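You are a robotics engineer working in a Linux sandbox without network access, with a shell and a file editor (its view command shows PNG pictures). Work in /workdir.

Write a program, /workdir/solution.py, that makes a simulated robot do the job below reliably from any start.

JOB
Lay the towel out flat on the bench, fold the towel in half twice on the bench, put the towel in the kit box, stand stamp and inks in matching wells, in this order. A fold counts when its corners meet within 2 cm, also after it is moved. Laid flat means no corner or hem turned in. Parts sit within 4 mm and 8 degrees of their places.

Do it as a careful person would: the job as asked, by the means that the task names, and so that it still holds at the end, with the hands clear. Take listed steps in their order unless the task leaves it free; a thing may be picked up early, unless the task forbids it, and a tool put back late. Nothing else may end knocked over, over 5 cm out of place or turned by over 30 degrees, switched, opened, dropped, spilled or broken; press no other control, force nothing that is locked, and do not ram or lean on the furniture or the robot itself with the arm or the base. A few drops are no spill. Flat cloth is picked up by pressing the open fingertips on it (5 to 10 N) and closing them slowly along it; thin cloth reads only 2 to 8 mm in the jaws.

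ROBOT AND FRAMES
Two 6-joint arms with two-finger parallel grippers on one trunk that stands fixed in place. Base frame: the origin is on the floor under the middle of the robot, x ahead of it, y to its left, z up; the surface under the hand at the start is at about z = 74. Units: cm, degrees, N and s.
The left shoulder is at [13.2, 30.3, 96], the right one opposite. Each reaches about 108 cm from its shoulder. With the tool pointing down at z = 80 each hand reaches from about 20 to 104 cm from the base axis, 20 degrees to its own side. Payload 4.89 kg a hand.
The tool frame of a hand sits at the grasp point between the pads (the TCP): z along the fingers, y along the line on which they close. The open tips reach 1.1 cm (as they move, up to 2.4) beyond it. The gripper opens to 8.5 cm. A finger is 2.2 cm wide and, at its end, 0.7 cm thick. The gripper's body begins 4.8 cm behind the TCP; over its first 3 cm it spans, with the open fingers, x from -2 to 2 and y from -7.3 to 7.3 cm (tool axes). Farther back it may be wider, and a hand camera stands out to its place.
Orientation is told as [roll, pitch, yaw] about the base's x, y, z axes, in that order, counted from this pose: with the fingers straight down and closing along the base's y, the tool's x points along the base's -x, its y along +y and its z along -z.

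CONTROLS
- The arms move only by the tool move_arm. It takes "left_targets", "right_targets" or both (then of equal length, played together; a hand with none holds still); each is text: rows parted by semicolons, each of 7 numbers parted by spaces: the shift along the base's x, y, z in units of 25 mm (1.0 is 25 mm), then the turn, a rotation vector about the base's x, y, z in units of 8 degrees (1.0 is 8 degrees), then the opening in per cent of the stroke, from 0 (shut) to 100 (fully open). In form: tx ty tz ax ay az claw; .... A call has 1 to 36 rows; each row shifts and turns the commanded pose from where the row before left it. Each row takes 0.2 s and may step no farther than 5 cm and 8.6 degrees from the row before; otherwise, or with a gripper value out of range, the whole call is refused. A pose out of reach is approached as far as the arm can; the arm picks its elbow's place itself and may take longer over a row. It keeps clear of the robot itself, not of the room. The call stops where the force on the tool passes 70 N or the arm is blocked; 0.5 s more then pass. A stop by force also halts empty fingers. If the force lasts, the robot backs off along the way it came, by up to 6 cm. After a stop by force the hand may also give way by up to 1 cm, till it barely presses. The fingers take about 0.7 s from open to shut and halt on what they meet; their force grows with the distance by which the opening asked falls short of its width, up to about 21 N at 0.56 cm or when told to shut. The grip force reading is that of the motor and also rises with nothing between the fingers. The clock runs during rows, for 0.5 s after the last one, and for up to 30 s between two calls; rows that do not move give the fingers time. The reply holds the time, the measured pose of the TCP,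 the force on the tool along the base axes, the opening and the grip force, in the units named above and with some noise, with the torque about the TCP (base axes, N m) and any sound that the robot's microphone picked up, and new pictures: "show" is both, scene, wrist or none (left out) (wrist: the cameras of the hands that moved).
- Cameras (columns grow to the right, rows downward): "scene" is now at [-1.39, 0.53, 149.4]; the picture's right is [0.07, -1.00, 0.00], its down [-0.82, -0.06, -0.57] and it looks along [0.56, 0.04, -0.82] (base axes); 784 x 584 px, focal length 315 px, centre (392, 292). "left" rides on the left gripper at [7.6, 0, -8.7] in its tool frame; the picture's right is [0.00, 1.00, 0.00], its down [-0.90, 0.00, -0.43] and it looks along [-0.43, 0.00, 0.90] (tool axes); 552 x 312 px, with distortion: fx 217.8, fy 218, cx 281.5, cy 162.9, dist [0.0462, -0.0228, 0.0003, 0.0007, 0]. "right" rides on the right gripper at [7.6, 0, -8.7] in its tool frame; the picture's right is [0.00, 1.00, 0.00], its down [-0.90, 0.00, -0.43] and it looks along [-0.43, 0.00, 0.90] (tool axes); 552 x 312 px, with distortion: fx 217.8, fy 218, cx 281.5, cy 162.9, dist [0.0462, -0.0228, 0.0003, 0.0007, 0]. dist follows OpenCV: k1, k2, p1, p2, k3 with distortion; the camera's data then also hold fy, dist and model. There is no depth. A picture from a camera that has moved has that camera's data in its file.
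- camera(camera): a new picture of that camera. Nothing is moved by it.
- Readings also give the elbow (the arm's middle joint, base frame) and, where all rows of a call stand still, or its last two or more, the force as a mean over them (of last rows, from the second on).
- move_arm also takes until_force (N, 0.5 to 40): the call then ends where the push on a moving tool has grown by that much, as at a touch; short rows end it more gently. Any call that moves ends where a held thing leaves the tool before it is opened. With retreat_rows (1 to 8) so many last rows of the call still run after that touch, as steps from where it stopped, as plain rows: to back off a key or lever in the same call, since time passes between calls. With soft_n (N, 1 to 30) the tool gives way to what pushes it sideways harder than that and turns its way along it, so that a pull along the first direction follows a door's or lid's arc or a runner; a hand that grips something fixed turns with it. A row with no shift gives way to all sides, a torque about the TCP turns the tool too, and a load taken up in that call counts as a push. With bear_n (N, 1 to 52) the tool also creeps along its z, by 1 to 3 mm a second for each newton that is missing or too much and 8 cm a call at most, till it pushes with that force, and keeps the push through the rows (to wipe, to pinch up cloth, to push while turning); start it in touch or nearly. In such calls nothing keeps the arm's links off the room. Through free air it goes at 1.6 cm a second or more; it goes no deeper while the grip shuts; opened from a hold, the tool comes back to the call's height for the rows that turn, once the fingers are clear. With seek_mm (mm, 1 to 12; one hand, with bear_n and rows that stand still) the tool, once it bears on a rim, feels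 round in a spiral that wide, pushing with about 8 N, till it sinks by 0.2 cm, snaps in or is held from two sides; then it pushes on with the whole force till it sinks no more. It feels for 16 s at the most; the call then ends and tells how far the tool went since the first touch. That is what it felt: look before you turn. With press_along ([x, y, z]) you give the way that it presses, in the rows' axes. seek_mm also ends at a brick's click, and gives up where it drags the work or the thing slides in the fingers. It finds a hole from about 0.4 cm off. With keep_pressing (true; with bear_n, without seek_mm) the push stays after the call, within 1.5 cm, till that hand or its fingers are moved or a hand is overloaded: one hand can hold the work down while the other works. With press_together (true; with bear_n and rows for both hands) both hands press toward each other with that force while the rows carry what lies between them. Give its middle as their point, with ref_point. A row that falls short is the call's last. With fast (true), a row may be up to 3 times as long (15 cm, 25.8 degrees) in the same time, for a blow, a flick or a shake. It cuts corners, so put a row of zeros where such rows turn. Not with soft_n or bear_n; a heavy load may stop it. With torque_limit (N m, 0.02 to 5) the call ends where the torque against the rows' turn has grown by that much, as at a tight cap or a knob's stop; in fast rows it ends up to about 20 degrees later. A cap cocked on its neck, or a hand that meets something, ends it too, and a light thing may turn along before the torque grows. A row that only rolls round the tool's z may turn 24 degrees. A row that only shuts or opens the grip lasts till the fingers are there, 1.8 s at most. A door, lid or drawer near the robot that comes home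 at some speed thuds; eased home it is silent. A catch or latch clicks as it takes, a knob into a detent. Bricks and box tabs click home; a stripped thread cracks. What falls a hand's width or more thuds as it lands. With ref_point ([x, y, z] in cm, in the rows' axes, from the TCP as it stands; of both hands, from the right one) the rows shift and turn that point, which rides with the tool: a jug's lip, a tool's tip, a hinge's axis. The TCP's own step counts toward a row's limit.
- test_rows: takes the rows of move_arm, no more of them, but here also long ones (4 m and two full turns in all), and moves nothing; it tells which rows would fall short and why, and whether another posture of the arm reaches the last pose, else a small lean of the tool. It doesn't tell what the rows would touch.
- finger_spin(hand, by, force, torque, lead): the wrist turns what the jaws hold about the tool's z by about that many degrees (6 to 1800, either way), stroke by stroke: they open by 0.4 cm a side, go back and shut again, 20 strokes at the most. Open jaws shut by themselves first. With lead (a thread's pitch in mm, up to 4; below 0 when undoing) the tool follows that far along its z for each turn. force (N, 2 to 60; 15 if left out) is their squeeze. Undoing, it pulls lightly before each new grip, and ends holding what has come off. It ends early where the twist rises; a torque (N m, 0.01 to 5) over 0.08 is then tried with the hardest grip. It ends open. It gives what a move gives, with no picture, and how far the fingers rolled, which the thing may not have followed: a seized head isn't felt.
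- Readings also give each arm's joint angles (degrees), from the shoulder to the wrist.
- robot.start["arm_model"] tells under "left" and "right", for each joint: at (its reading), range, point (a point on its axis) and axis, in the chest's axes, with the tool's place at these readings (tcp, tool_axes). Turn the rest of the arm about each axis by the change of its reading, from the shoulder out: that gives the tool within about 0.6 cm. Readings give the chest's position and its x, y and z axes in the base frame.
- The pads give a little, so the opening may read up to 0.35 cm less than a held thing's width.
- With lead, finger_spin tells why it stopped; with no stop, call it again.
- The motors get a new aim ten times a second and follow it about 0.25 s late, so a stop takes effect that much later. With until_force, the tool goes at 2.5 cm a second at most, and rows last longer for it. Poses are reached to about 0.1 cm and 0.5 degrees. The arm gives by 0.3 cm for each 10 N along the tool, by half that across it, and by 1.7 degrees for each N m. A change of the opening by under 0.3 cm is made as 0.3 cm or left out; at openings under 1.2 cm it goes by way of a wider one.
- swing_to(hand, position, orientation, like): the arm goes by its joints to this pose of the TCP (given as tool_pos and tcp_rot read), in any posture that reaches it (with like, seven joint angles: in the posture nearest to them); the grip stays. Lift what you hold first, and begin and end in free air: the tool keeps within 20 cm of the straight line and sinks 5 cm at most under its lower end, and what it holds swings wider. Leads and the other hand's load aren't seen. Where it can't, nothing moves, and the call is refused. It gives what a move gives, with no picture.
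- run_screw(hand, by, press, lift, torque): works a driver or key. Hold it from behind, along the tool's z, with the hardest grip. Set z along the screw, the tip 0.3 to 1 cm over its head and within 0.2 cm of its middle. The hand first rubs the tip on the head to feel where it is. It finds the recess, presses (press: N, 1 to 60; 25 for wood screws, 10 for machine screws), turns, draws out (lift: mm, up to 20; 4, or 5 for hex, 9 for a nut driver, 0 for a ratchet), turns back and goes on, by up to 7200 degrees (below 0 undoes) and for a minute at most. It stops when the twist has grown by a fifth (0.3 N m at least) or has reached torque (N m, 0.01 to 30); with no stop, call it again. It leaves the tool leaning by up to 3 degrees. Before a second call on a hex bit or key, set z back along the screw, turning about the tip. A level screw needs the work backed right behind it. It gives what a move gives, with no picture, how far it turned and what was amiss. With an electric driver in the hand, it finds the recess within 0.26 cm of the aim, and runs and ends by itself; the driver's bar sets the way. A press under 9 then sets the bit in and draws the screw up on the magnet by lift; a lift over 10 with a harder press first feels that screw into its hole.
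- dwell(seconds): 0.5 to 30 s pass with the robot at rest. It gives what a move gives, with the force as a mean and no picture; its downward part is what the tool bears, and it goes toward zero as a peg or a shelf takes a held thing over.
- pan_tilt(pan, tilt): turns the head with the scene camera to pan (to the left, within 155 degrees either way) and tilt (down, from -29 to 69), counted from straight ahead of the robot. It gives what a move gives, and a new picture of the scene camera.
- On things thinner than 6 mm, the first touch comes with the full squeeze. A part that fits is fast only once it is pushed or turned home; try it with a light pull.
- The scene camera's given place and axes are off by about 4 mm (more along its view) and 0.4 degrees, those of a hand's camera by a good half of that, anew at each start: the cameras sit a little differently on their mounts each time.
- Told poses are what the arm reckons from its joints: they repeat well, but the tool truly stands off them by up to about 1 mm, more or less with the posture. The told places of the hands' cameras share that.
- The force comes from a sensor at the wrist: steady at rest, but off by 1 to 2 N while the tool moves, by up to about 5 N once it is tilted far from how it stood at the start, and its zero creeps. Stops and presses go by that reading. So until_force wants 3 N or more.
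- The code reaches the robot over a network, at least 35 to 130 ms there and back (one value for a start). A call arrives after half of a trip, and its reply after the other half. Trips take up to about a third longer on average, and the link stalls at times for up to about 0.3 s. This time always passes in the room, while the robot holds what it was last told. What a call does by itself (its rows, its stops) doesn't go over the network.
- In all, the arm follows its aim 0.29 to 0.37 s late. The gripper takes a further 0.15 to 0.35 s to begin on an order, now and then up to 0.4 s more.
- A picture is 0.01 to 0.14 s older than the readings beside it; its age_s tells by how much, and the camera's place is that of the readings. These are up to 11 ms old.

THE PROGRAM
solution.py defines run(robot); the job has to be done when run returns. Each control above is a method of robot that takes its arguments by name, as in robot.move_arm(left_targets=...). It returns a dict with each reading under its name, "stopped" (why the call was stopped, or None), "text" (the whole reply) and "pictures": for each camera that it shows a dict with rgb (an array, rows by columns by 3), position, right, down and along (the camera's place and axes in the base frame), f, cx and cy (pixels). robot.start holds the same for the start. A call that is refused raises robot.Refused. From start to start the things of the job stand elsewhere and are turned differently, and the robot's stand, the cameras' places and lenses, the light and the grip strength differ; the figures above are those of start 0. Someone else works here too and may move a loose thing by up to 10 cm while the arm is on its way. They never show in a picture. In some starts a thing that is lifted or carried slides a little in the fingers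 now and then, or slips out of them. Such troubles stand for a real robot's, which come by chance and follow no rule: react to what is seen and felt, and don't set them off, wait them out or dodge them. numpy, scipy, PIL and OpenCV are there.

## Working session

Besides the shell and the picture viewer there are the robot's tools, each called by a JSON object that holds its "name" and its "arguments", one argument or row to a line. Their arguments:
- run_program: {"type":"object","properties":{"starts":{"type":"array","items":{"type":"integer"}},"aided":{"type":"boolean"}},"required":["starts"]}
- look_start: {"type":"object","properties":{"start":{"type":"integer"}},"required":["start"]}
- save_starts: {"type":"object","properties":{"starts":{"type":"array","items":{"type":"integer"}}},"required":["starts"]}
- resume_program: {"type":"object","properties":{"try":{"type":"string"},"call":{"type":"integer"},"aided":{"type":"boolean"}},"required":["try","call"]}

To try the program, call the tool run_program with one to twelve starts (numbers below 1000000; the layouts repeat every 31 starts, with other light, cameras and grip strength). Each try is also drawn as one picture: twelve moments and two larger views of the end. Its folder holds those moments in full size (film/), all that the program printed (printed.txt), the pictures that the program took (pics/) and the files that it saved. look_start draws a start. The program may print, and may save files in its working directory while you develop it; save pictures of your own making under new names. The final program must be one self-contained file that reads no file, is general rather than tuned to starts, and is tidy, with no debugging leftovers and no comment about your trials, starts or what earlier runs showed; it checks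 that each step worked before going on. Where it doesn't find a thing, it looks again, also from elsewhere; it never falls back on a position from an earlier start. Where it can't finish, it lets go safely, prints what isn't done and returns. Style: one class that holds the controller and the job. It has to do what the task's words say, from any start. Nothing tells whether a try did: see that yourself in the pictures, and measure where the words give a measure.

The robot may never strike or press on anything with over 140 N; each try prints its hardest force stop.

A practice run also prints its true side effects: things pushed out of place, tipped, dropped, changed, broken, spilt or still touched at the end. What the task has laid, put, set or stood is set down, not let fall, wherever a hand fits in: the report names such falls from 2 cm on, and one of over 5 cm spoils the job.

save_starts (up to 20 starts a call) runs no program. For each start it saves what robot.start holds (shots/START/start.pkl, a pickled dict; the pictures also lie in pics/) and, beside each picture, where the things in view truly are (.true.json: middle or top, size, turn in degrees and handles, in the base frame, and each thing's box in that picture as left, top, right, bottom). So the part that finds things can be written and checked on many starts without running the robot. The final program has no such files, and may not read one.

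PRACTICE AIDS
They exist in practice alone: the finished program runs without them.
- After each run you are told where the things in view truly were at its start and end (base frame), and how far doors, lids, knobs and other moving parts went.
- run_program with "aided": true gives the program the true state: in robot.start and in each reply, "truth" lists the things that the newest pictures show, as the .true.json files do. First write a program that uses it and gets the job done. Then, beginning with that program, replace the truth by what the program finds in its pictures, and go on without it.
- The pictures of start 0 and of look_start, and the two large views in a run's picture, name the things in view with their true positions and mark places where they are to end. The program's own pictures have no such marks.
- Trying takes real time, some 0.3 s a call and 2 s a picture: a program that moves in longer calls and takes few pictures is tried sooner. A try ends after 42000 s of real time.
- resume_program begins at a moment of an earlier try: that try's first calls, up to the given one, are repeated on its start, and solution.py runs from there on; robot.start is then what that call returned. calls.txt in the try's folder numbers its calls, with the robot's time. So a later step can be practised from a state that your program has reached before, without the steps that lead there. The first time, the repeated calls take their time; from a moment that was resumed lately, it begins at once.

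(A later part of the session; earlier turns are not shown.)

```bash
cd /workdir && cat src/50_towel_hold.py
```

```text
    # ------------------------------------------------------------------ handling cloth

    def plan_grips(self, tips, bite=BITES[0], held=None):
        """The best way to pinch a tip with each of these hands, beside those `held`; or None."""
        options = {hand: list(self.grips_on(hand, tip, bite)) for hand, tip in tips.items()}
        options.update({hand: [grip] for hand, grip in (held or {}).items()})
        return self.cheapest(options, bite + 0.8)

    def grips_on(self, hand, tip, bite):
        """The ways to pinch a tip that leave the wrist free to turn it as far as planned.

        One finger stands on the cloth and the other sweeps the tip toward it.
        """
        now, hem = self.pose(hand)[3], tip.hem
        for swing in (0, 15, -15, 30, -30, 42, -42):
            out = self.toward(self.heading(tip.out) + swing)
            across, turns, slant = self.leftward(out), np.zeros(2), 0.0
            if hem:
                slant = np.clip(np.degrees(np.arcsin(SIDE[hand] * out @ hem.left)), 0, 60)
                turns += hem.turn + self.wrap(self.heading(hem.out) - self.heading(out))
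                turns[1] += hem.way * SIDE[hand] * slant
            inset = 2.2 * np.sin(np.radians(swing)) * min(abs(swing) / 45, 1)
            middle = tip.point + inset * across - (bite - 0.8) / 2 * out
            for pose in self.stances(hand, middle, out, 2.0, bite + 0.8):
                twist = abs(self.posture(hand, pose).twist + turns).max()
                if twist < WRIST_RANGE:
                    cost = (abs(swing) / 30 + (np.hypot(*pose[4:6]) / 30) ** 2 + twist / 600
                            + abs(pose[3] - now) / 900)
                    yield SimpleNamespace(pose=pose, out=out, bite=bite, cost=cost, tip=tip, slant=slant,
                                          hung_yaw=pose[3] + turns[0], last_yaw=pose[3] + turns[1])

    def was_laid(self, tip):
        return any(self.gap(tip.point, place) < 6.5 for place in self.laid)

    def stances(self, hand, middle, out, roll, opening, ways=(1,)):
        """The poses that set both fingertips on the bench round a point, one further `out`.

        They lean across the jaws, away from the arm's base (way 1) or toward it (way -1).
        """
        feet = middle + np.outer((-1, 0, 1), (opening / 2 + 0.4) * out)
        if self.footing(feet) < 1.7:
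            return
        outward = self.leftward(out)
        outward *= np.sign(outward @ (middle - self.arms[hand].base[:2]))
        for yaw, way in product(self.heading(out) + np.array([-90, 90]), ways):
            lean, across = 0 if way > 0 else 7, way * outward
            while lean < MAX_LEAN:
                heel = min(lean / 12, 1.0) * across
                pose = self.at(middle + heel, BENCH_Z, yaw, lean * across - roll * out)
                easy = self.comfortable(hand, self.shifted(pose, z=BENCH_Z + 2))
                if easy and self.headroom(pose, opening) > 0.5:
                    yield self.unwound(hand, pose)
                lean += 7 if easy or way < 0 or not lean else 2

    def close_up(self, grips):
        """For each hand, a closer look at the tip that it is about to pinch."""
        poses = {hand: self.viewpoint(hand, grip.tip.point - grip.tip.out, 22, [grip.pose[3]])
                 for hand, grip in grips.items()}
        self.travel(poses, over=BENCH_Z + 8, opening=STROKE)
        return {hand: self.same_tip(self.silhouette([self.picture(hand)], grip.tip.point, 13, 0.07),
                                    grip.tip) for hand, grip in grips.items()}

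    def same_tip(self, shape, tip, within=4.0):
        """A tip seen before, moved to where a closer view shows it."""
        tips = [other for other in (self.tips_of(shape) if shape else [])
                if self.gap(other.point, tip.point) < within and other.out @ tip.out > 0.2]
        if not tips:
            raise RuntimeError("the towel is not where it was")
        same = min(tips, key=lambda other: other.blunt + self.gap(other.point, tip.point) / 3)
        return self.changed(tip, point=same.point, out=tip.out if same.out @ tip.out > 0.85 else same.out)

    def pinch(self, grips, thickness=0.0):
        """Press the open fingertips on the cloth and shut them, the inner one staying in place."""
        self.touch_down({hand: grip.pose for hand, grip in grips.items()},
                        {hand: grip.bite + 0.8 for hand, grip in grips.items()})
        force, rows = (10, 10) if thickness else (8, 7)
        self.stroke({hand: grip.out for hand, grip in grips.items()}, 0.0, force, (4, rows, 3),
                    thickness)
        self.lift(grips, 1.5, step=1.0)

    def touch_down(self, poses, openings):
        """Bring the hands over these poses and lower each until its fingertips rest there."""
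        self.opening.update(openings)
        self.travel({hand: self.shifted(pose, z=BENCH_Z + 2.8) for hand, pose in poses.items()},
                    over=BENCH_Z + 9)
        self.settle(poses)

    def settle(self, poses):
        for hand, pose in poses.items():
            self.move({hand: [self.shifted(pose, z=BENCH_Z - 1.2)]}, step=0.4, ease=1, until_force=3.5)

    def stroke(self, ways, opening, force, timing, thickness=0.0):
        """Bear on the cloth and move the jaws, one finger staying put and one going its way.

        `timing` counts the rows before, during and after the jaws' motion.
        """
        before, during, after = timing
        rows = {}
        for hand, way in ways.items():
            widths = np.linspace(self.opening[hand], opening, during + 1)
            widths = np.pad(widths, (before, after), "edge")
            shifts = widths / 2 - 0.005 * (-1) ** np.arange(len(widths))
            sinking = self.shortening(np.maximum(widths, widths[0]))
            changes = np.column_stack([np.outer(shifts, way), -sinking, 0 * widths,
                                       -np.outer(self.roll_over(thickness, widths), way)])
            rows[hand] = self.rows_along(hand, self.pose(hand) + changes - changes[0])
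            rows[hand][:, 6] = 100 * widths[1:] / STROKE
            self.opening[hand] = opening
        self.send(rows, bear_n=force)

    @staticmethod
    def roll_over(step, opening):
        """The roll that sets the outer fingertip lower than the inner one by this step."""
        return np.minimum(np.degrees(step / (opening + 0.7)), 16 * abs(step))

    @staticmethod
    def shortening(opening):
        """How far the fingertips draw back as the jaws open."""
        return 1.3 * (np.maximum(opening, 0) / STROKE) ** 2.5

    def lift(self, hands, by, **options):
        return self.move({hand: [self.raised(self.pose(hand), by)] for hand in hands}, **options)

    def holding(self):
        return [hand for hand in HANDS if self.opening[hand] == 0 and self.width(hand) > 0.06]

    def carry(self, paths, **options):
        """A move with cloth in the hands, which must still be there afterwards."""
        self.go(paths, **options)
        if set(paths) - set(self.holding()):
            raise RuntimeError("the towel slipped from a hand")

    def laying_pose(self, hand, point, z, yaw, out):
        """A pose for setting an edge down with the fingers sloping along the cloth."""
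        other, now = OTHER[hand], self.posture(hand, self.pose(hand)).twist
        beside = self.shifted(self.risen(other, z), point - self.pose(hand)[:2], z)
        for slope in (35, 28, 20, 10, 0):
            pose = self.leaned(hand, self.at(point, z, yaw, -slope * out))
            twist = now + self.wrap(self.posture(hand, pose).twist - now)
            excess = twist - np.clip(twist, -WRIST_RANGE, WRIST_RANGE)
            pose[3] -= excess
            if (abs(excess) < 12 and not self.posture(hand, pose).cramped
                    and not self.overhang(hand, self.shifted(pose, 2.5 * out))
                    and self.room_between({hand: pose, other: beside}) > ARM_GAP
                    and min(self.headroom(self.shifted(pose, by), 1.6) for by in (0, 2 * out)) > 0.7):
                break
        return pose

    def release(self, outs, draw=3.5):
        """Open the hands and draw them out from under the cloth."""
        self.set_jaws(outs, 1.6)
        poses = {hand: self.pose(hand) for hand in outs}
        self.move({hand: [self.shifted(pose, (draw - 1) * outs[hand], pose[2] + 0.5),
                          self.shifted(pose, draw * outs[hand], pose[2] + 3),
                          self.at(pose[:2] + draw * outs[hand], BENCH_Z + 8, pose[3])]
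                   for hand, pose in poses.items()}, step=2.5)
        self.shake_off(outs)

    def release_corners(self, hem, ahead):
        """Let go of two laid corners; one whose tip is doubled under is left standing."""
        outs = {hand: self.toward(self.pose(hand)[3] + 90) for hand in HANDS}
        outs = {hand: hem.way * np.sign(out @ ahead) * out for hand, out in outs.items()}
        self.laid = [self.pose(hand)[:2] + 1.3 * outs[hand] for hand in HANDS]
        tucked = [hand for hand in HANDS if self.width(hand) > DOUBLED and hem.way == hem.side]
        if tucked:
            self.move({hand: [self.at(self.pose(hand)[:2] + 0.7 * outs[hand], BENCH_Z + 0.5,
                                      self.pose(hand)[3])] for hand in tucked})
        self.release({hand: out * (hand not in tucked) for hand, out in outs.items()})

    def shake_off(self, hands):
        """Open wide before rising, so that no cloth stays draped on a finger."""
        self.set_jaws(hands, STROKE)
        self.lift(hands, 5)

    def put_down(self):
        """Lower whatever cloth is held onto a free part of the bench and take the hands away."""
        hands = self.holding()
        if len(hands) == 2 and self.pose("right")[2] > BENCH_Z + 20:
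            self.set_jaws([hands.pop()], STROKE)
        paths = {hand: [self.shifted(self.pose(hand), z=BENCH_Z + 3)] for hand in hands}
        if len(hands) == 1 and self.pose(hands[0])[2] > BENCH_Z + 20:
            pose, points = self.pose(hands[0]), self.bench.grid.points[..., :2]
            cost = np.linalg.norm(points - pose[:2], axis=2)
            cost += 9 * np.maximum(14 - np.minimum(self.bench.clear, self.bench.inside), 0)
            for hand in {"left", *hands}:
                cost += 9 * np.maximum(np.linalg.norm(points - self.arms[hand].base[:2], axis=2) - 90, 0)
            above = self.at(points.reshape(-1, 2)[cost.argmin()], BENCH_Z + 50, pose[3])
            paths = {hands[0]: [above, self.shifted(above, z=BENCH_Z + 4)]}
            self.towel_near = above[:2]
            self.make_way(hands[0], paths[hands[0]])
        if hands:
            self.move(paths, step=3.0, ease=6)
        self.set_jaws(HANDS, 3.0)
        self.move({hand: [self.risen(hand, BENCH_Z + 8)] for hand in HANDS})
        self.shake_off(HANDS)

    # ------------------------------------------------------------------ laying the towel flat

    def lay_flat(self):
        """Work on the towel until its outline is the whole rectangle, and give that outline.

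        What is folded on top is scooped outward; what is tucked under comes on top when the
        towel is turned over.
        """
        areas, tolerance = [], 0.95
        for _ in range(30):
            try:
                shape = self.find_towel()
                if self.lies_open(shape):
                    shape, flat = self.smooth_out(shape, tolerance)
                    if flat:
                        return shape
                    tolerance = min(tolerance + 0.05, 1.3)
                areas.append(shape.area)
                stuck = len(areas) > 4 and max(areas[-4:]) < 1.03 * max(areas[:-4])
                pairs = [] if stuck and shape.area < 0.9 * TOWEL_AREA else self.likely_pairs(shape)
                if (pairs and pairs[0].doubt < 3 and not self.best_pair(pairs[:1])
                        and any(self.tug(shape, tip) for tip in pairs[0].ends)):
                    continue
                grips = self.best_pair(pairs)
                if grips:
                    self.spread(grips)
                else:
                    areas = []
                    self.draw_out(shape)
            except RuntimeError:
                self.put_down()
        raise RuntimeError("the towel would not lie flat")

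    def lies_open(self, shape):
        sides, corners = self.misfit(shape, TOWEL_SHORT, TOWEL_LONG)
        return sides < 3.6 and corners < 4.2

    def draw_out(self, shape):
        """Take the likeliest corner in the left hand and trail the towel out from it."""
        def cost(grip):
            return (grip.tip.angle / 30 + 0.3 * grip.cost + 2 * self.misses_at(grip.tip)
                    - self.gap(grip.tip.point, shape.centre) / 8)

        grips = [grip for tip in self.tips_of(shape) if self.clearance(tip.point) > 1.5
                 for grip in self.grips_on("left", tip, BITES[0])]
        if grips:
            self.take({"left": min(grips, key=cost)}, (3.4, 4.2, 5.4))
            self.trail()
        else:
            self.fetch(shape)

    def fetch(self, shape):
        """Take the towel by its middle and set it down where its corners can be got at."""
        grips = [SimpleNamespace(hand=hand, pose=pose, out=out, bite=6.0)
                 for hand in HANDS for out in self.toward(np.arange(0, 180, 30)).T
                 for pose in self.stances(hand, shape.centre, out, 0.0, 6.8)]
        grip = min(grips, key=lambda grip: np.hypot(*grip.pose[4:6]) + abs(grip.pose[3]) / 30, default=None)
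        if grip is None:
            raise RuntimeError("the towel is out of reach")
        self.pinch({grip.hand: grip})
        self.lift([grip.hand], 45, step=3.0)
        self.put_down()

    def misses_at(self, tip):
        return sum(self.gap(tip.point, point) < 3 for point in self.misses)

    def take(self, grips, bites=BITES):
        """Look closely and pinch, again where a hand gets no firm hold.  Gives the grips made."""
        held = {}
        for bite in bites:
            self.misses += [grip.tip.point for hand, grip in grips.items() if hand not in held]
            tips = self.close_up({hand: grip for hand, grip in grips.items() if hand not in held})
            grips = self.plan_grips(tips, bite, held) or self.plan_grips(
                {hand: self.changed(tip, point=tip.point - tip.out) for hand, tip in tips.items()}, bite, held)
            if grips is None:
                self.misses += 3 * [tip.point for tip in tips.values()]
                break
            self.pinch({hand: grips[hand] for hand in tips})
            held = {hand: grip for hand, grip in grips.items() if self.width(hand) > FIRM}
            if len(held) == len(grips):
                self.misses = []
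                return grips
            self.release({hand: grip.out for hand, grip in grips.items() if hand not in held})
        raise RuntimeError("a corner could not be pinched")

    def trail(self):
        """Let the towel hang from the left hand, then lay it in a line toward the right one."""
        def merit(line):
            spans = {hand: np.linalg.norm(line - arm.base[:2], axis=1)
                     for hand, arm in self.arms.items()}
            room = np.minimum(self.clearance(line), self.on_bench(line) + 1) - TRAIL_WIDTHS
            return 0.25 * self.gap(line[0], line[-1]) + min(
                2, room.min(), 90 - spans["left"][0], 95 - spans["left"][-1], 95 - spans["right"][-1])

        heads = [self.on_site(ahead, left) for ahead in (-9, -4, 1, 6) for left in (-29, -25, -21)]
        ways = [length * self.toward(self.site.angle + turn)
                for turn in (90, 80, 100, 70, 110, 60, 50) for length in (57, 52, 46)]
        tail, *_, head = max((np.linspace(head + way, head, len(TRAIL_WIDTHS))
                              for way in ways for head in heads), key=merit)
        start = self.pose("left")
        yaw = start[3] + np.clip(self.wrap(self.heading(head - tail) + 90 - start[3], 180), -60, 60)
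        yaw = np.clip(yaw, -130, 110)
        high = BENCH_Z + TOWEL_DIAGONAL + 8
        rise = [self.shifted(start, z=high), self.at(tail, high, yaw), self.at(tail, high - 8, yaw)]
        self.make_way("left", rise + [self.at(head, BENCH_Z + 1.5, yaw)])
        self.carry({"left": rise}, step=4.0, ease=6)
        self.carry({"left": [self.at(head, BENCH_Z + 1.5, yaw)]}, step=3.0, ease=5)
        self.release({"left": self.unit(head - tail)})
        self.towel_near, self.laid = self.site.centre, [head]

    def plan_pair(self, tips, way):
        """Grips on the two ends of what may be a hem, to lay it near or far; or None."""
        left = self.unit(tips["left"].point - tips["right"].point)
        ahead = -self.leftward(left)
        side = FAR if (tips["left"].out + tips["right"].out) @ ahead > 0 else NEAR
        hem = SimpleNamespace(left=left, out=side * ahead, side=side, way=way,
                              turn=self.wrap(self.heading(self.site.left) - self.heading(left)))
        return self.plan_grips({hand: self.changed(tip, hem=hem) for hand, tip in tips.items()})

    def doubt(self, shape, first, second):
        """How unlikely two tips are to be the ends of a long hem or, less useful, of a diagonal."""
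        span, share = self.gap(first.point, second.point), shape.area / TOWEL_AREA
        beside = (shape.outline - first.point) @ self.leftward(self.unit(second.point - first.point))
        as_hem = (max(TOWEL_LONG - 4 - span, 3 * (span - TOWEL_LONG - 0.5), 0) / 4
                  + max(min(beside.max(), -beside.min()) - 3, 0) / (16 if share > 0.5 else 6)
                  + 1.6 * (0.7 - self.runs_with_weave(shape, first.point, second.point))
                  + 2 * (share < 0.33))
        as_diagonal = 1.7 + 2 * (share > 0.5) + max(TOWEL_DIAGONAL - 7 - span, 0) / 4
        return min(as_hem, as_diagonal) + sum(0.8 * tip.blunt + 0.2 * self.misses_at(tip)
                                              for tip in (first, second))

    def likely_pairs(self, shape):
        """Pairs of tips to spread the towel by, the most promising first; rather not those just laid."""
        pairs, wide_open = [], shape.area > 0.65 * TOWEL_AREA
        for ends in combinations([tip for tip in self.tips_of(shape) if tip.angle < 147], 2):
            first, second = (tip.point for tip in ends)
            if (self.gap(first, second) > TOWEL_SHORT + 3
                    or wide_open and abs((first - second) @ self.site.left) > TOWEL_SHORT - 2):
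                nearness = (shape.centre - (first + second) / 2) @ self.site.ahead
                doubt = self.doubt(shape, *ends) + wide_open * nearness / 20
                pairs.append(SimpleNamespace(ends=ends, doubt=doubt + 1.5 * all(map(self.was_laid, ends))))
        return sorted(pairs, key=lambda pair: pair.doubt)

    def best_pair(self, pairs):
        """Grips on the most promising pair of tips that the hands can take; or None."""
        best, least = None, 4.5
        for pair in pairs:
            for left, right in permutations(pair.ends):
                if pair.doubt > least or self.unit(left.point - right.point) @ self.site.left < -0.2:
                    continue
                grips = self.plan_pair({"left": left, "right": right}, NEAR)
                if grips:
                    cost = pair.doubt + 0.1 * sum(grip.cost for grip in grips.values())
                    if cost < least:
                        best, least = grips, cost
        return best

    def tug(self, shape, tip):
        """Draw a tip toward the site if no hand has room or reach for it.  True if that was done."""
        reach = min(self.gap(tip.point, arm.base) for arm in self.arms.values())
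        if (self.elbow_room(tip.point + tip.out) > 3 and reach < 95) or self.misses_at(tip) > 1:
            return False
        self.misses.append(tip.point)
        way = self.unit(self.site.centre - tip.point)
        for depth, share, hand in product((13, 9), (0.0, 0.5, 1.0), HANDS):
            track = tip.point + depth * self.unit((1 - share) * way - share * tip.out) + np.outer((0, 6), way)
            if (cv2.pointPolygonTest(np.float32(shape.outline), tuple(track[0]), True) > 3
                    and self.elbow_room(track).min() > 3 and self.shove({hand: track})):
                return True
        return False

    def tauten(self, most, shares):
        """Draw the hands apart until the cloth pulls.  Gives the span at which it is just taut."""
        across = (self.pose("left") - self.pose("right"))[:2]
        extra = most * self.unit(across) - across
        self.move({hand: [self.shifted(self.pose(hand), SIDE[hand] * share * extra)]
                   for hand, share in shares.items()},
                  step=0.4 * max(shares.values()) ** 1.5, ease=1, until_force=3)
        return self.gap(*map(self.pose, HANDS)) - 1.2

    def spread(self, grips):
        """Hang the towel from two corners, pull it taut, and lay it on the site."""
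        grips = self.take(grips)
        hem, starts = grips["left"].tip.hem, {hand: self.pose(hand) for hand in HANDS}
        span = self.gap(*starts.values()) - 1.5
        aside, paths = min(span - TOWEL_LONG + 5, 0) / 2, {}
        for hand, grip in grips.items():
            hung = self.at(self.on_site(0, aside + SIDE[hand] * span / 2), BENCH_Z, grip.hung_yaw)
            paths[hand] = self.arc(starts[hand], hung, ((0.2, 20), (1, TOWEL_SHORT + 4)))
        self.carry(paths, step=3.5, ease=6)
        span = self.tauten(TOWEL_DIAGONAL, {"left": 1.0, "right": 0.0})
        if self.holding() == ["left"] or (span < TOWEL_SHORT and len(self.holding()) == 2):
            self.set_jaws(["right"], STROKE)
            self.trail()
            return
        berth = self.berth(grips, span)
        self.fling(grips, span, berth)
        for hand, grip in grips.items():
            places = berth.middle + SIDE[hand] * np.outer(np.arange(span / 2, 12, -0.5), berth.left)
            out = -self.toward(self.heading(berth.ahead) - SIDE[hand] * grip.slant)
            place = next((place for place in places if self.elbow_room(place + 3 * out) > 2.6), places[-1])
            last = self.laying_pose(hand, place, BENCH_Z + 1.0, grip.last_yaw + berth.turn, out)
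            paths[hand] = self.arc(self.pose(hand), last, ((0.89, 3.0), (1, 1.0)))
        self.carry(paths, step=2.5, ease=3)
        self.release_corners(hem, berth.ahead)
        self.towel_near = self.site.centre
        if span < TOWEL_LONG and hem.side == FAR:
            self.iron([SimpleNamespace(point=place, size=1.0, out=self.unit(SIDE[hand] * berth.left - berth.ahead))
                       for hand, place in zip(HANDS, self.laid)])

    def berth(self, grips, span):
        """Where to lay the line between the hands: a hem on the site, a diagonal where it has room."""
        def placed(drop, turn=0, ahead=0, left=0):
            angle = self.site.angle + turn
            return SimpleNamespace(middle=self.on_site(ahead, left) + (PAD_SHORT - drop) * self.toward(angle),
                                   ahead=self.toward(angle), left=self.toward(angle + 90), turn=turn, drop=drop)

        def trouble(berth):
            margins = []
            for hand, grip in grips.items():
                tips = berth.middle + [SIDE[hand] * (span / 2 + 2.5) * berth.left,
                                       SIDE[hand] * 9 * berth.left + berth.drop * berth.ahead]
                twist = self.posture(hand, self.at(tips[0], BENCH_Z, 0.0)).twist + grip.last_yaw + berth.turn
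                margins += [*self.elbow_room(tips) - 4, (WRIST_RANGE - abs(twist)) / 2,
                            *0.6 * (102 - np.linalg.norm(tips - self.arms[hand].base[:2], axis=1))]
            return np.exp(-0.6 * np.array(margins)).sum() + abs(berth.turn) / 60

        if span < TOWEL_LONG:
            return placed(TOWEL_SHORT - 2.2)
        return min((placed(TOWEL_AREA / TOWEL_DIAGONAL, *change)
                    for change in product(range(-28, 15, 7), range(-6, 10, 3), range(-6, 10, 3))), key=trouble)

    def fling(self, grips, span, berth):
        """Swing the hanging towel out and back down, so that its free hem lands trailing."""
        reach = min(berth.drop + 6.5, self.bench.depth - 8 - berth.middle @ self.bench.back)
        paths = {}
        for hand, grip in grips.items():
            place = berth.middle + reach * berth.ahead + SIDE[hand] * (span - 0.6) / 2 * berth.left
            farthest = self.allowed(hand, self.at(place, BENCH_Z + berth.drop + 4.3, grip.hung_yaw + berth.turn))
            paths[hand] = [self.raised(self.shifted(farthest, ahead * berth.ahead), up) for ahead, up in FLING]
        self.carry({hand: path[:1] for hand, path in paths.items()}, step=3.0, ease=5)
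        self.play({hand: self.pose(hand) + path[1:] - path[0] for hand, path in paths.items()},
                  [1] * (len(FLING) - 1), fast=True)
```

```bash
cd /workdir && cat src/40_towel_see.py && cat dev/r.py dev/v.sh dev/x.py dev/gaps.py
```

```text
    # ------------------------------------------------------------------ seeing the towel

    def cloth_layers(self, picture):
        """The picture repainted in three layers: what is not wood, what surely is, and the stripes."""
        rgb = cv2.GaussianBlur(picture.rgb, (0, 0), 0.9)
        warmth = self.warmth(rgb)
        calm = cv2.GaussianBlur(warmth, (0, 0), 1.0)
        wood = ndimage.binary_erosion(calm > WOOD_WARMTH - 0.11)
        seeds = np.int32(wood + 2 * ndimage.binary_erosion(calm < WOOD_WARMTH - 0.28))
        relief = np.dstack([100 + 350 * warmth, 120 * np.log(rgb[..., 2] + 30) - 430, 0 * warmth])
        labels = cv2.watershed(np.uint8(np.clip(relief, 0, 255)), seeds)[1:-1, 1:-1]
        cloth = np.pad((labels == 2) + 0.5 * (labels < 0), 1, mode="edge")
        layers = np.float32(np.dstack([cloth, wood, np.log(picture.rgb[..., 0] + 10)]))
        return self.changed(picture, rgb=layers)

    def silhouette(self, pictures, near, half, cell):
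        """The towel's outline from above, and where it runs out of sight; None if it isn't seen."""
        grid = self.grid_around(near, half, cell, BENCH_Z + 0.25)
        inside = self.on_bench(grid.points)
        cloth, weights, weave = 0.0, 0.0, 0.0
        for picture in pictures:
            layers, valid = self.sample(self.cloth_layers(picture), grid.points)
            top = np.uint8(inside > 3.5)
            wood = cv2.findNonZero(np.uint8(valid & (layers[..., 1] > 0.5) & (inside > -4)))
            if wood is not None:
                cv2.fillConvexPoly(top, cv2.convexHull(wood), 1)
            ray = grid.points - picture.position
            weight = valid * ray[..., 2] ** 4 / (ray ** 2).sum(axis=2) ** 4
            cloth += weight * layers[..., 0] * top
            weights += weight
            weave += weight * self.weave_of(layers, cell)
        mask = ndimage.binary_fill_holes(self.largest(self.tidied(cloth > 0.5 * weights, 1, 1)))
        area = mask.sum() * cell ** 2
        if area < 0.7 * half:
            return None
        contour = max(cv2.findContours(np.uint8(mask), cv2.RETR_EXTERNAL, cv2.CHAIN_APPROX_NONE)[0],
                      key=len)[:, 0, ::-1]
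        outline = self.evened(grid.origin + cell * contour)
        unseen = np.pad(weights[1:-1, 1:-1] == 0, 1, constant_values=True)
        unseen = np.float32(ndimage.binary_dilation(unseen, iterations=4))
        return SimpleNamespace(outline=outline, cut=self.read(grid, unseen, outline) > 0, area=area,
                               centre=grid.points[mask][:, :2].mean(axis=0), grid=grid,
                               pictures=pictures,
                               weave=ndimage.gaussian_filter(weave, 1.5 / cell))

    def weave_of(self, layers, cell):
        """Which way the stripes run, as complex numbers whose phase is four times their angle."""
        slope = np.dstack(np.gradient(cv2.GaussianBlur(layers[..., 2], (0, 0), 0.2 / cell))) @ [1, 1j]
        within = cv2.erode(np.uint8(layers[..., 0] > 0.5), self.disc(round(0.9 / cell)))
        return within * abs(slope) * np.exp(4j * np.angle(slope))

    def runs_with_weave(self, shape, start, end):
        """Near 1 if the stripes beside a line follow it all the way, as by an uncovered hem."""
        line, aside = np.linspace(start, end, 24)[3:-3], self.leftward(self.unit(end - start))
        weave = self.read(shape.grid, shape.weave, [line + 2.5 * aside, line - 2.5 * aside])
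        agreement = weave * np.exp(-4j * np.radians(self.heading(end - start)))
        return float((agreement.real / (abs(weave) + 0.03 * abs(weave).max() + 1e-30)).mean(axis=1).max())

    @staticmethod
    def evened(contour):
        """A closed contour, smoothed, running anticlockwise in even steps."""
        if cv2.contourArea(np.float32(contour), oriented=True) < 0:
            contour = contour[::-1]
        contour = ndimage.gaussian_filter1d(contour, 1.0, axis=0, mode="wrap")
        contour = np.vstack([contour, contour[0]])
        way = np.concatenate([[0], np.cumsum(np.linalg.norm(np.diff(contour, axis=0), axis=1))])
        steps = np.arange(0, way[-1], OUTLINE_STEP)
        return np.column_stack([np.interp(steps, way, column) for column in contour.T])

    def tips_of(self, shape):
        """The points of an outline, each with its outward way and how like a corner it is."""
        def arms(length):
            count = round(length / OUTLINE_STEP)
            return (self.unit(np.roll(shape.outline, sign * count, axis=0) - shape.outline)
                    for sign in (1, -1))

        def angles(length):
            back, on = arms(length)
            return np.degrees(np.arctan2(*back.T[::-1]) - np.arctan2(*on.T[::-1])) % 360

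        angle = (angles(1.4) + angles(3.0)) / 2
        out = self.unit(np.subtract(*arms(3.0)) @ [[0, 1], [-1, 0]])
        span = round(5 / OUTLINE_STEP)
        peaks = ((angle == ndimage.minimum_filter1d(angle, span, mode="wrap")) & (angle < 160)
                 & ~ndimage.maximum_filter1d(shape.cut, span, mode="wrap"))
        return [SimpleNamespace(point=shape.outline[i], out=out[i], angle=angle[i], hem=None,
                                blunt=np.clip((0.6 * angle[i] + 0.4 * wide - 100) / 25, 0, 3))
                for i, wide in zip(np.flatnonzero(peaks), angles(8.0)[peaks])]

    def look_at(self, target, distance, yaws=(-90, 0, 90)):
        """A picture of a place on the bench, by the left hand unless that is far from it."""
        spans = {hand: self.gap(target, self.arms[hand].base) for hand in HANDS}
        hand = "left" if 30 < spans["left"] < max(85, spans["right"] + 8) else "right"
        self.travel({hand: self.viewpoint(hand, target, distance, yaws)}, opening=STROKE)
        return self.picture(hand)

    def find_towel(self, distance=52):
        """The whole outline of the towel, from as many pictures as that takes."""
        near = self.towel_near
        for _ in range(2):
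            pictures, target = [], near + [0.0, (distance - 36) / 2]
            for _ in range(4):
                pictures.append(self.look_at(target, distance))
                shape = self.silhouette(pictures, near, 55, 0.15)
                if shape is None or shape.cut.sum() < 4:
                    break
                hidden = shape.outline[shape.cut]
                worst = max(hidden, key=lambda p: min(self.gap(p, one.position) for one in pictures))
                target = 0.7 * worst + 0.3 * shape.centre
            if shape is not None:
                self.towel_near = shape.centre
                return shape
            near = self.map_room().towel
        raise RuntimeError("the towel was not found")

    def overhead(self, hand, point, yaw):
        """The pose whose camera stands straight above a point, or as nearly as the arm allows."""
        outward = self.unit(point - self.arms[hand].base[:2])
        for strain in range(50):
            pose = self.at(point, 0.0, yaw, 3 * min(strain, 12) * outward)
            pose[:3] = np.append(point - max(strain - 12, 0) * outward, BENCH_Z + 25)
            pose[:3] -= self.turn_of(pose).apply(CAMERA_MOUNT)
            if self.posture(hand, pose).spare > 1.2:
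                break
        return pose

    def scan(self, shape):
        """An outline seen anew from above its corners, where raised cloth can't hide a gap."""
        pictures, hands_at = [], self.pose("left")[:2] + self.pose("right")[:2]
        for pair in sorted(self.corners_of(shape).values(),
                           key=lambda pair: self.gap(pair["left"].point + pair["right"].point, hands_at)):
            self.travel({hand: self.overhead(hand, corner.point + corner.aside, self.site.angle - 90 * SIDE[hand])
                         for hand, corner in pair.items()}, opening=STROKE)
            pictures += map(self.picture, HANDS)
        seen = self.silhouette(pictures, shape.centre, 40, 0.1)
        if seen and not seen.cut.any():
            return seen
        shape = self.find_towel()
        return self.silhouette(pictures + shape.pictures, shape.centre, 40, 0.1) or shape

    def box_round(self, shape):
        """The rectangle along an outline's sides, anticlockwise from far left, and its flaws."""
        outline = shape.outline
        rough = self.evened_corners(cv2.boxPoints(cv2.minAreaRect(np.float32(outline))))
        sides = []
        for start, end in zip(rough, np.roll(rough, -1, axis=0)):
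            along = self.unit(end - start)
            way, depth = ((outline - start) @ np.column_stack([along, self.leftward(along)])).T
            own = outline[(way > 3) & (way < self.gap(start, end) - 3) & (depth < depth.max() / 2)]
            if len(own) < 10:
                return None
            sides.append(cv2.fitLine(np.float32(own), cv2.DIST_HUBER, 0.2, 0.01, 0.01).reshape(2, 2))
        corners = np.array([self.crossing(sides[i - 1], sides[i]) for i in range(4)])
        far_left = (corners - shape.centre) @ (self.site.ahead + self.site.left)
        corners = np.roll(corners, -far_left.argmax(), axis=0)
        strays = [cv2.pointPolygonTest(np.float32(corners), tuple(point), True) for point in outline]
        return SimpleNamespace(
            corners=corners, sides=np.linalg.norm(np.roll(corners, -1, axis=0) - corners, axis=1),
            missing=np.array([np.linalg.norm(outline - corner, axis=1).min() for corner in corners]),
            stray=np.abs(strays).max())

    @staticmethod
    def evened_corners(corners):
        return corners if cv2.contourArea(corners, oriented=True) > 0 else corners[::-1]

    @staticmethod
    def crossing(first, second):
        """Where two lines, each a direction and a point, meet."""
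        way = np.linalg.lstsq(np.column_stack([first[0], -second[0]]), second[1] - first[1],
                              rcond=None)[0]
        return np.array(first[1] + way[0] * first[0], float)

    def corners_of(self, shape):
        """The corners of the rectangle round an outline, as tips by side and by hand."""
        box, corners = self.box_round(shape), {NEAR: {}, FAR: {}}
        if box is None:
            raise RuntimeError("the towel has lost its shape")
        for rank, (side, hand) in enumerate(((FAR, "left"), (NEAR, "left"),
                                             (NEAR, "right"), (FAR, "right"))):
            before, point, after = box.corners[(rank + np.arange(-1, 2)) % 4]
            aside, ahead = self.unit(point - np.roll([before, after], rank, axis=0))
            corners[side][hand] = SimpleNamespace(point=point, aside=aside, ahead=ahead,
                                                  out=self.unit(aside + ahead), hem=None,
                                                  size=box.missing[rank])
        return corners

    def misfit(self, shape, deep, wide):
        """How far an outline is from a rectangle of this size on the site: in sides, in corners."""
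        box = self.box_round(shape)
        if box is None:
            return np.inf, np.inf
        return abs(box.sides - [deep, wide, deep, wide]).max(), max(box.stray, box.missing.max())

OPS=''
@resumed
def run(j):
    j.limit=5000; T0=time.time()
    way=np.array([0,-1.]); hem=np.array([1.,0]); A=np.array([[*way,0],[*hem,0],[0,0,1]]); order=[3,0,1,2]
    P={'left':j.at([50.8,-3],74,0,(7,0)),'right':j.at([64,-3],74,180,(-7,0))}; O=np.array([48.6,-3,74.1]); Hh=23.8
    def tl(p,t):
        q=j.pose_of(p[:3],j.turn_of(j.at(p,0,0,-t*way))*j.turn_of(p)); q[3]=p[3]+j.wrap(q[3]-p[3]); return q
    at=lambda L,s=0:{h:[tl(j.shifted(P[h],a*way-(h=='right')*s*hem,74+z),(t if h=='right' else min(t,t-15))) for a,z,t in L] for h in HANDS}
    def C(): return ((np.array(j.truth['towel']['own_corners'])-O)@A.T)[order]
    def K(tag):
        k=C(); F=lambda v:' '.join('%.1f'%x for x in v); D=k[:,None]-k[None]
        print(tag,j.n,'x',F(k[:,0]),'y',F(k[:,1]),'z',F(k[:,2]),'gap %.1f/%.1f'%(np.linalg.norm(D[...,:2],axis=2).max(),np.linalg.norm(D,axis=2).max()),'top %.1f'%(j.truth['towel']['top_z']-74),j.width('left'),j.width('right'),j.state['stopped'] or '')
    def hang(first=0,s=0): j.move(at(([] if first else [(-5,9,10),(-17,Hh,10)])+[(-30,Hh,10)],s),step=2,ease=5); K('hang')
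    def land(*L,s=0):
        j.play(at([(-37,Hh,10),(-28,Hh-1,10),(-19,Hh-8,10)],s),[1,1,1],fast=True)
        for l in L: j.move(at([l],s),step=1.6,ease=3); K(' laid %s'%(l,))
    def free():
        j.set_jaws(HANDS,2.5); j.move({h:[j.pose(h)-[*7*j.fingers_of(j.pose(h)),0,0,0]] for h in HANDS},step=2.5); K('free'); j.picture('right'); j.picture('left')
    def nip(a,z,t,op,end):
        j.move(at([(a,5,t),(a,z,t)]),step=2,opening=op); K(' down'); j.picture('right'); j.opening.update(left=0,right=0)
        rows={h:j.rows_along(h,np.linspace(j.pose(h),at([end])[h][0],9)) for h in HANDS}
        for h in HANDS: rows[h][:,6]=np.linspace(op/.085,0,9)[1:]; rows[h]=np.vstack([rows[h],np.zeros((3,7))])
        j.send(rows); K('nipped'); j.picture('right')
    def mv(*L): j.move(at(L),step=1.6,ease=3); K('moved %s'%(L[-1],))
    def turn(): P.update(left=j.at([50.8,-3],74,0,(14,0)),right=j.at([64,-3],74,0,(-14,0))); j.move({"right":[j.at([72,-8],86,90),j.at([72,-8],86,0)]})
    j.picture('scene')
    exec(OPS,dict(globals(),**locals()))
    print(time.strftime('%T',time.gmtime(T0)),time.strftime('%T',time.gmtime()))
#!/bin/bash
cd /workdir; echo "$1" > dev/v.py; dev/build.sh dev/harness.py dev/gaps.py dev/saved.py dev/r.py dev/v.py; date +%T
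@guarded
def run(j):
    j.survey(); log('>> @site',j.site.centre,j.site.angle)
    while j.state['time']<520:
        j.phase=''; shape=j.lay_flat(); log('>> FLAT',j.n,'%d'%j.state['time'])
        try: folds(j,shape)
        except RuntimeError as e:
            log('>> ERR',j.n,str(e)[:100]); j.phase=''; j.put_down()
class Late(Exception): pass
def _limited(self,*a):
    if self.state['time']>(900 if self.phase else 720): raise Late()
around('find_towel',_limited)
Dev.limit=930

Dev.phase=''; STRIP_TOLERANCE=PAD_TOLERANCE=9
F_=lambda v:' '.join('%.1f'%x for x in v)
def K_(j,tag):
    if 'towel' not in j.truth: return
    K=np.array(j.truth['towel']['own_corners']); l,r=j.pose('left')[:2],j.pose('right')[:2]; fr=j.toward(j.plan.berth.heading); m=j.plan.berth.end
    if j.holding(): m=(l+r)/2; n=j.leftward(j.unit(l-r)); e={h:j.plan.holds[-1][h].pose[:2] for h in HANDS}; fr=n*np.sign(j.leftward(e['left']-e['right'])@fr)
    A=np.array([[*fr,0],[*j.leftward(fr),0],[0,0,1]]); D=K[:,None]-K[None] if j.phase!='f1' else (K-K[::-1])[None]
    log('>> K',j.phase+'.'+tag,j.n,str(r1((K-[*m,74.1])@A.T)).replace(' ',''),'| %.1f/%.1f'%(np.linalg.norm(D[...,:2],axis=2).max(),np.linalg.norm(D,axis=2).max()),'| top',round(j.truth['towel']['top_z']-74,1),'w',*[j.width(h) for h in HANDS])
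def around(name,pre=None,post=None):
    f=getattr(Dev,name)
    def wrapper(self,*a,**k):
        if pre: pre(self,*a)
        r=f(self,*a,**k)
        if post: post(self,r,*a)
        return r
    setattr(Dev,name,wrapper)
I_=lambda v:str(np.round(v).astype(int).tolist()).replace(' ','')
def _fly(j,p,land):
    c=p.crease; j.phase={1:'f1',2:'f2',4:'bx'}[c.layers]; j.plan=p; j.leg=0; H=p.holds
    log('>> PLAN %s>%s c%.1f sense %d/%d span %.1f drop %.1f'%(r1([*c.middle,c.heading]),I_([*p.berth.end,p.berth.heading]),p.cost,p.sense,c.sense,c.span,c.drop),*[I_([H[0][h].turn])+I_([x[h].lean for x in H])+I_([x[h].tilt/10 for x in H]) for h in HANDS])
    if j.truth: j.picture('scene')
around('fly',_fly)
def _pre(j,*a):
    if j.phase and j.leg==0: K_(j,'pin')
def _post(j,*a):
    if j.phase and (j.leg==0 or j.pose('left')[2]<80): K_(j,'hang' if j.leg==0 else 'laid')
    j.leg=1
around('carry',_pre,_post)
def _keep(j,s,tag):
    if s is None: return
    b=j.box_round(s); j.keep('shape%03d'%j.n,dict(tag=tag,outline=s.outline,cut=s.cut,truth=j.truth.get('towel'),end=j.plan.berth.end,heading=j.plan.berth.heading))
    if b: log('>> V',tag,j.n,'sides',F_(b.sides),'miss',F_(b.missing),'stray %.1f'%b.stray,'area %.0f'%s.area,'cut',s.cut.sum())
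def _seen(j,s,*a): K_(j,'see'); _keep(j,s,j.phase)
around('inspect',None,_seen)
def _pad(j,s,*a):
    _seen(j,s)
    if s: j.draw(s,'v%03d'%j.n)
around('check_pad',None,_pad)
def folds(j,shape):
    j.call('pan_tilt',pan=j.heading(j.site.centre+j.box.centre),tilt=48.)
    j.box_towel(j.fold_across(j.fold_lengthwise(shape))); log('>> BOXED',j.n,round(j.state['time']))
```

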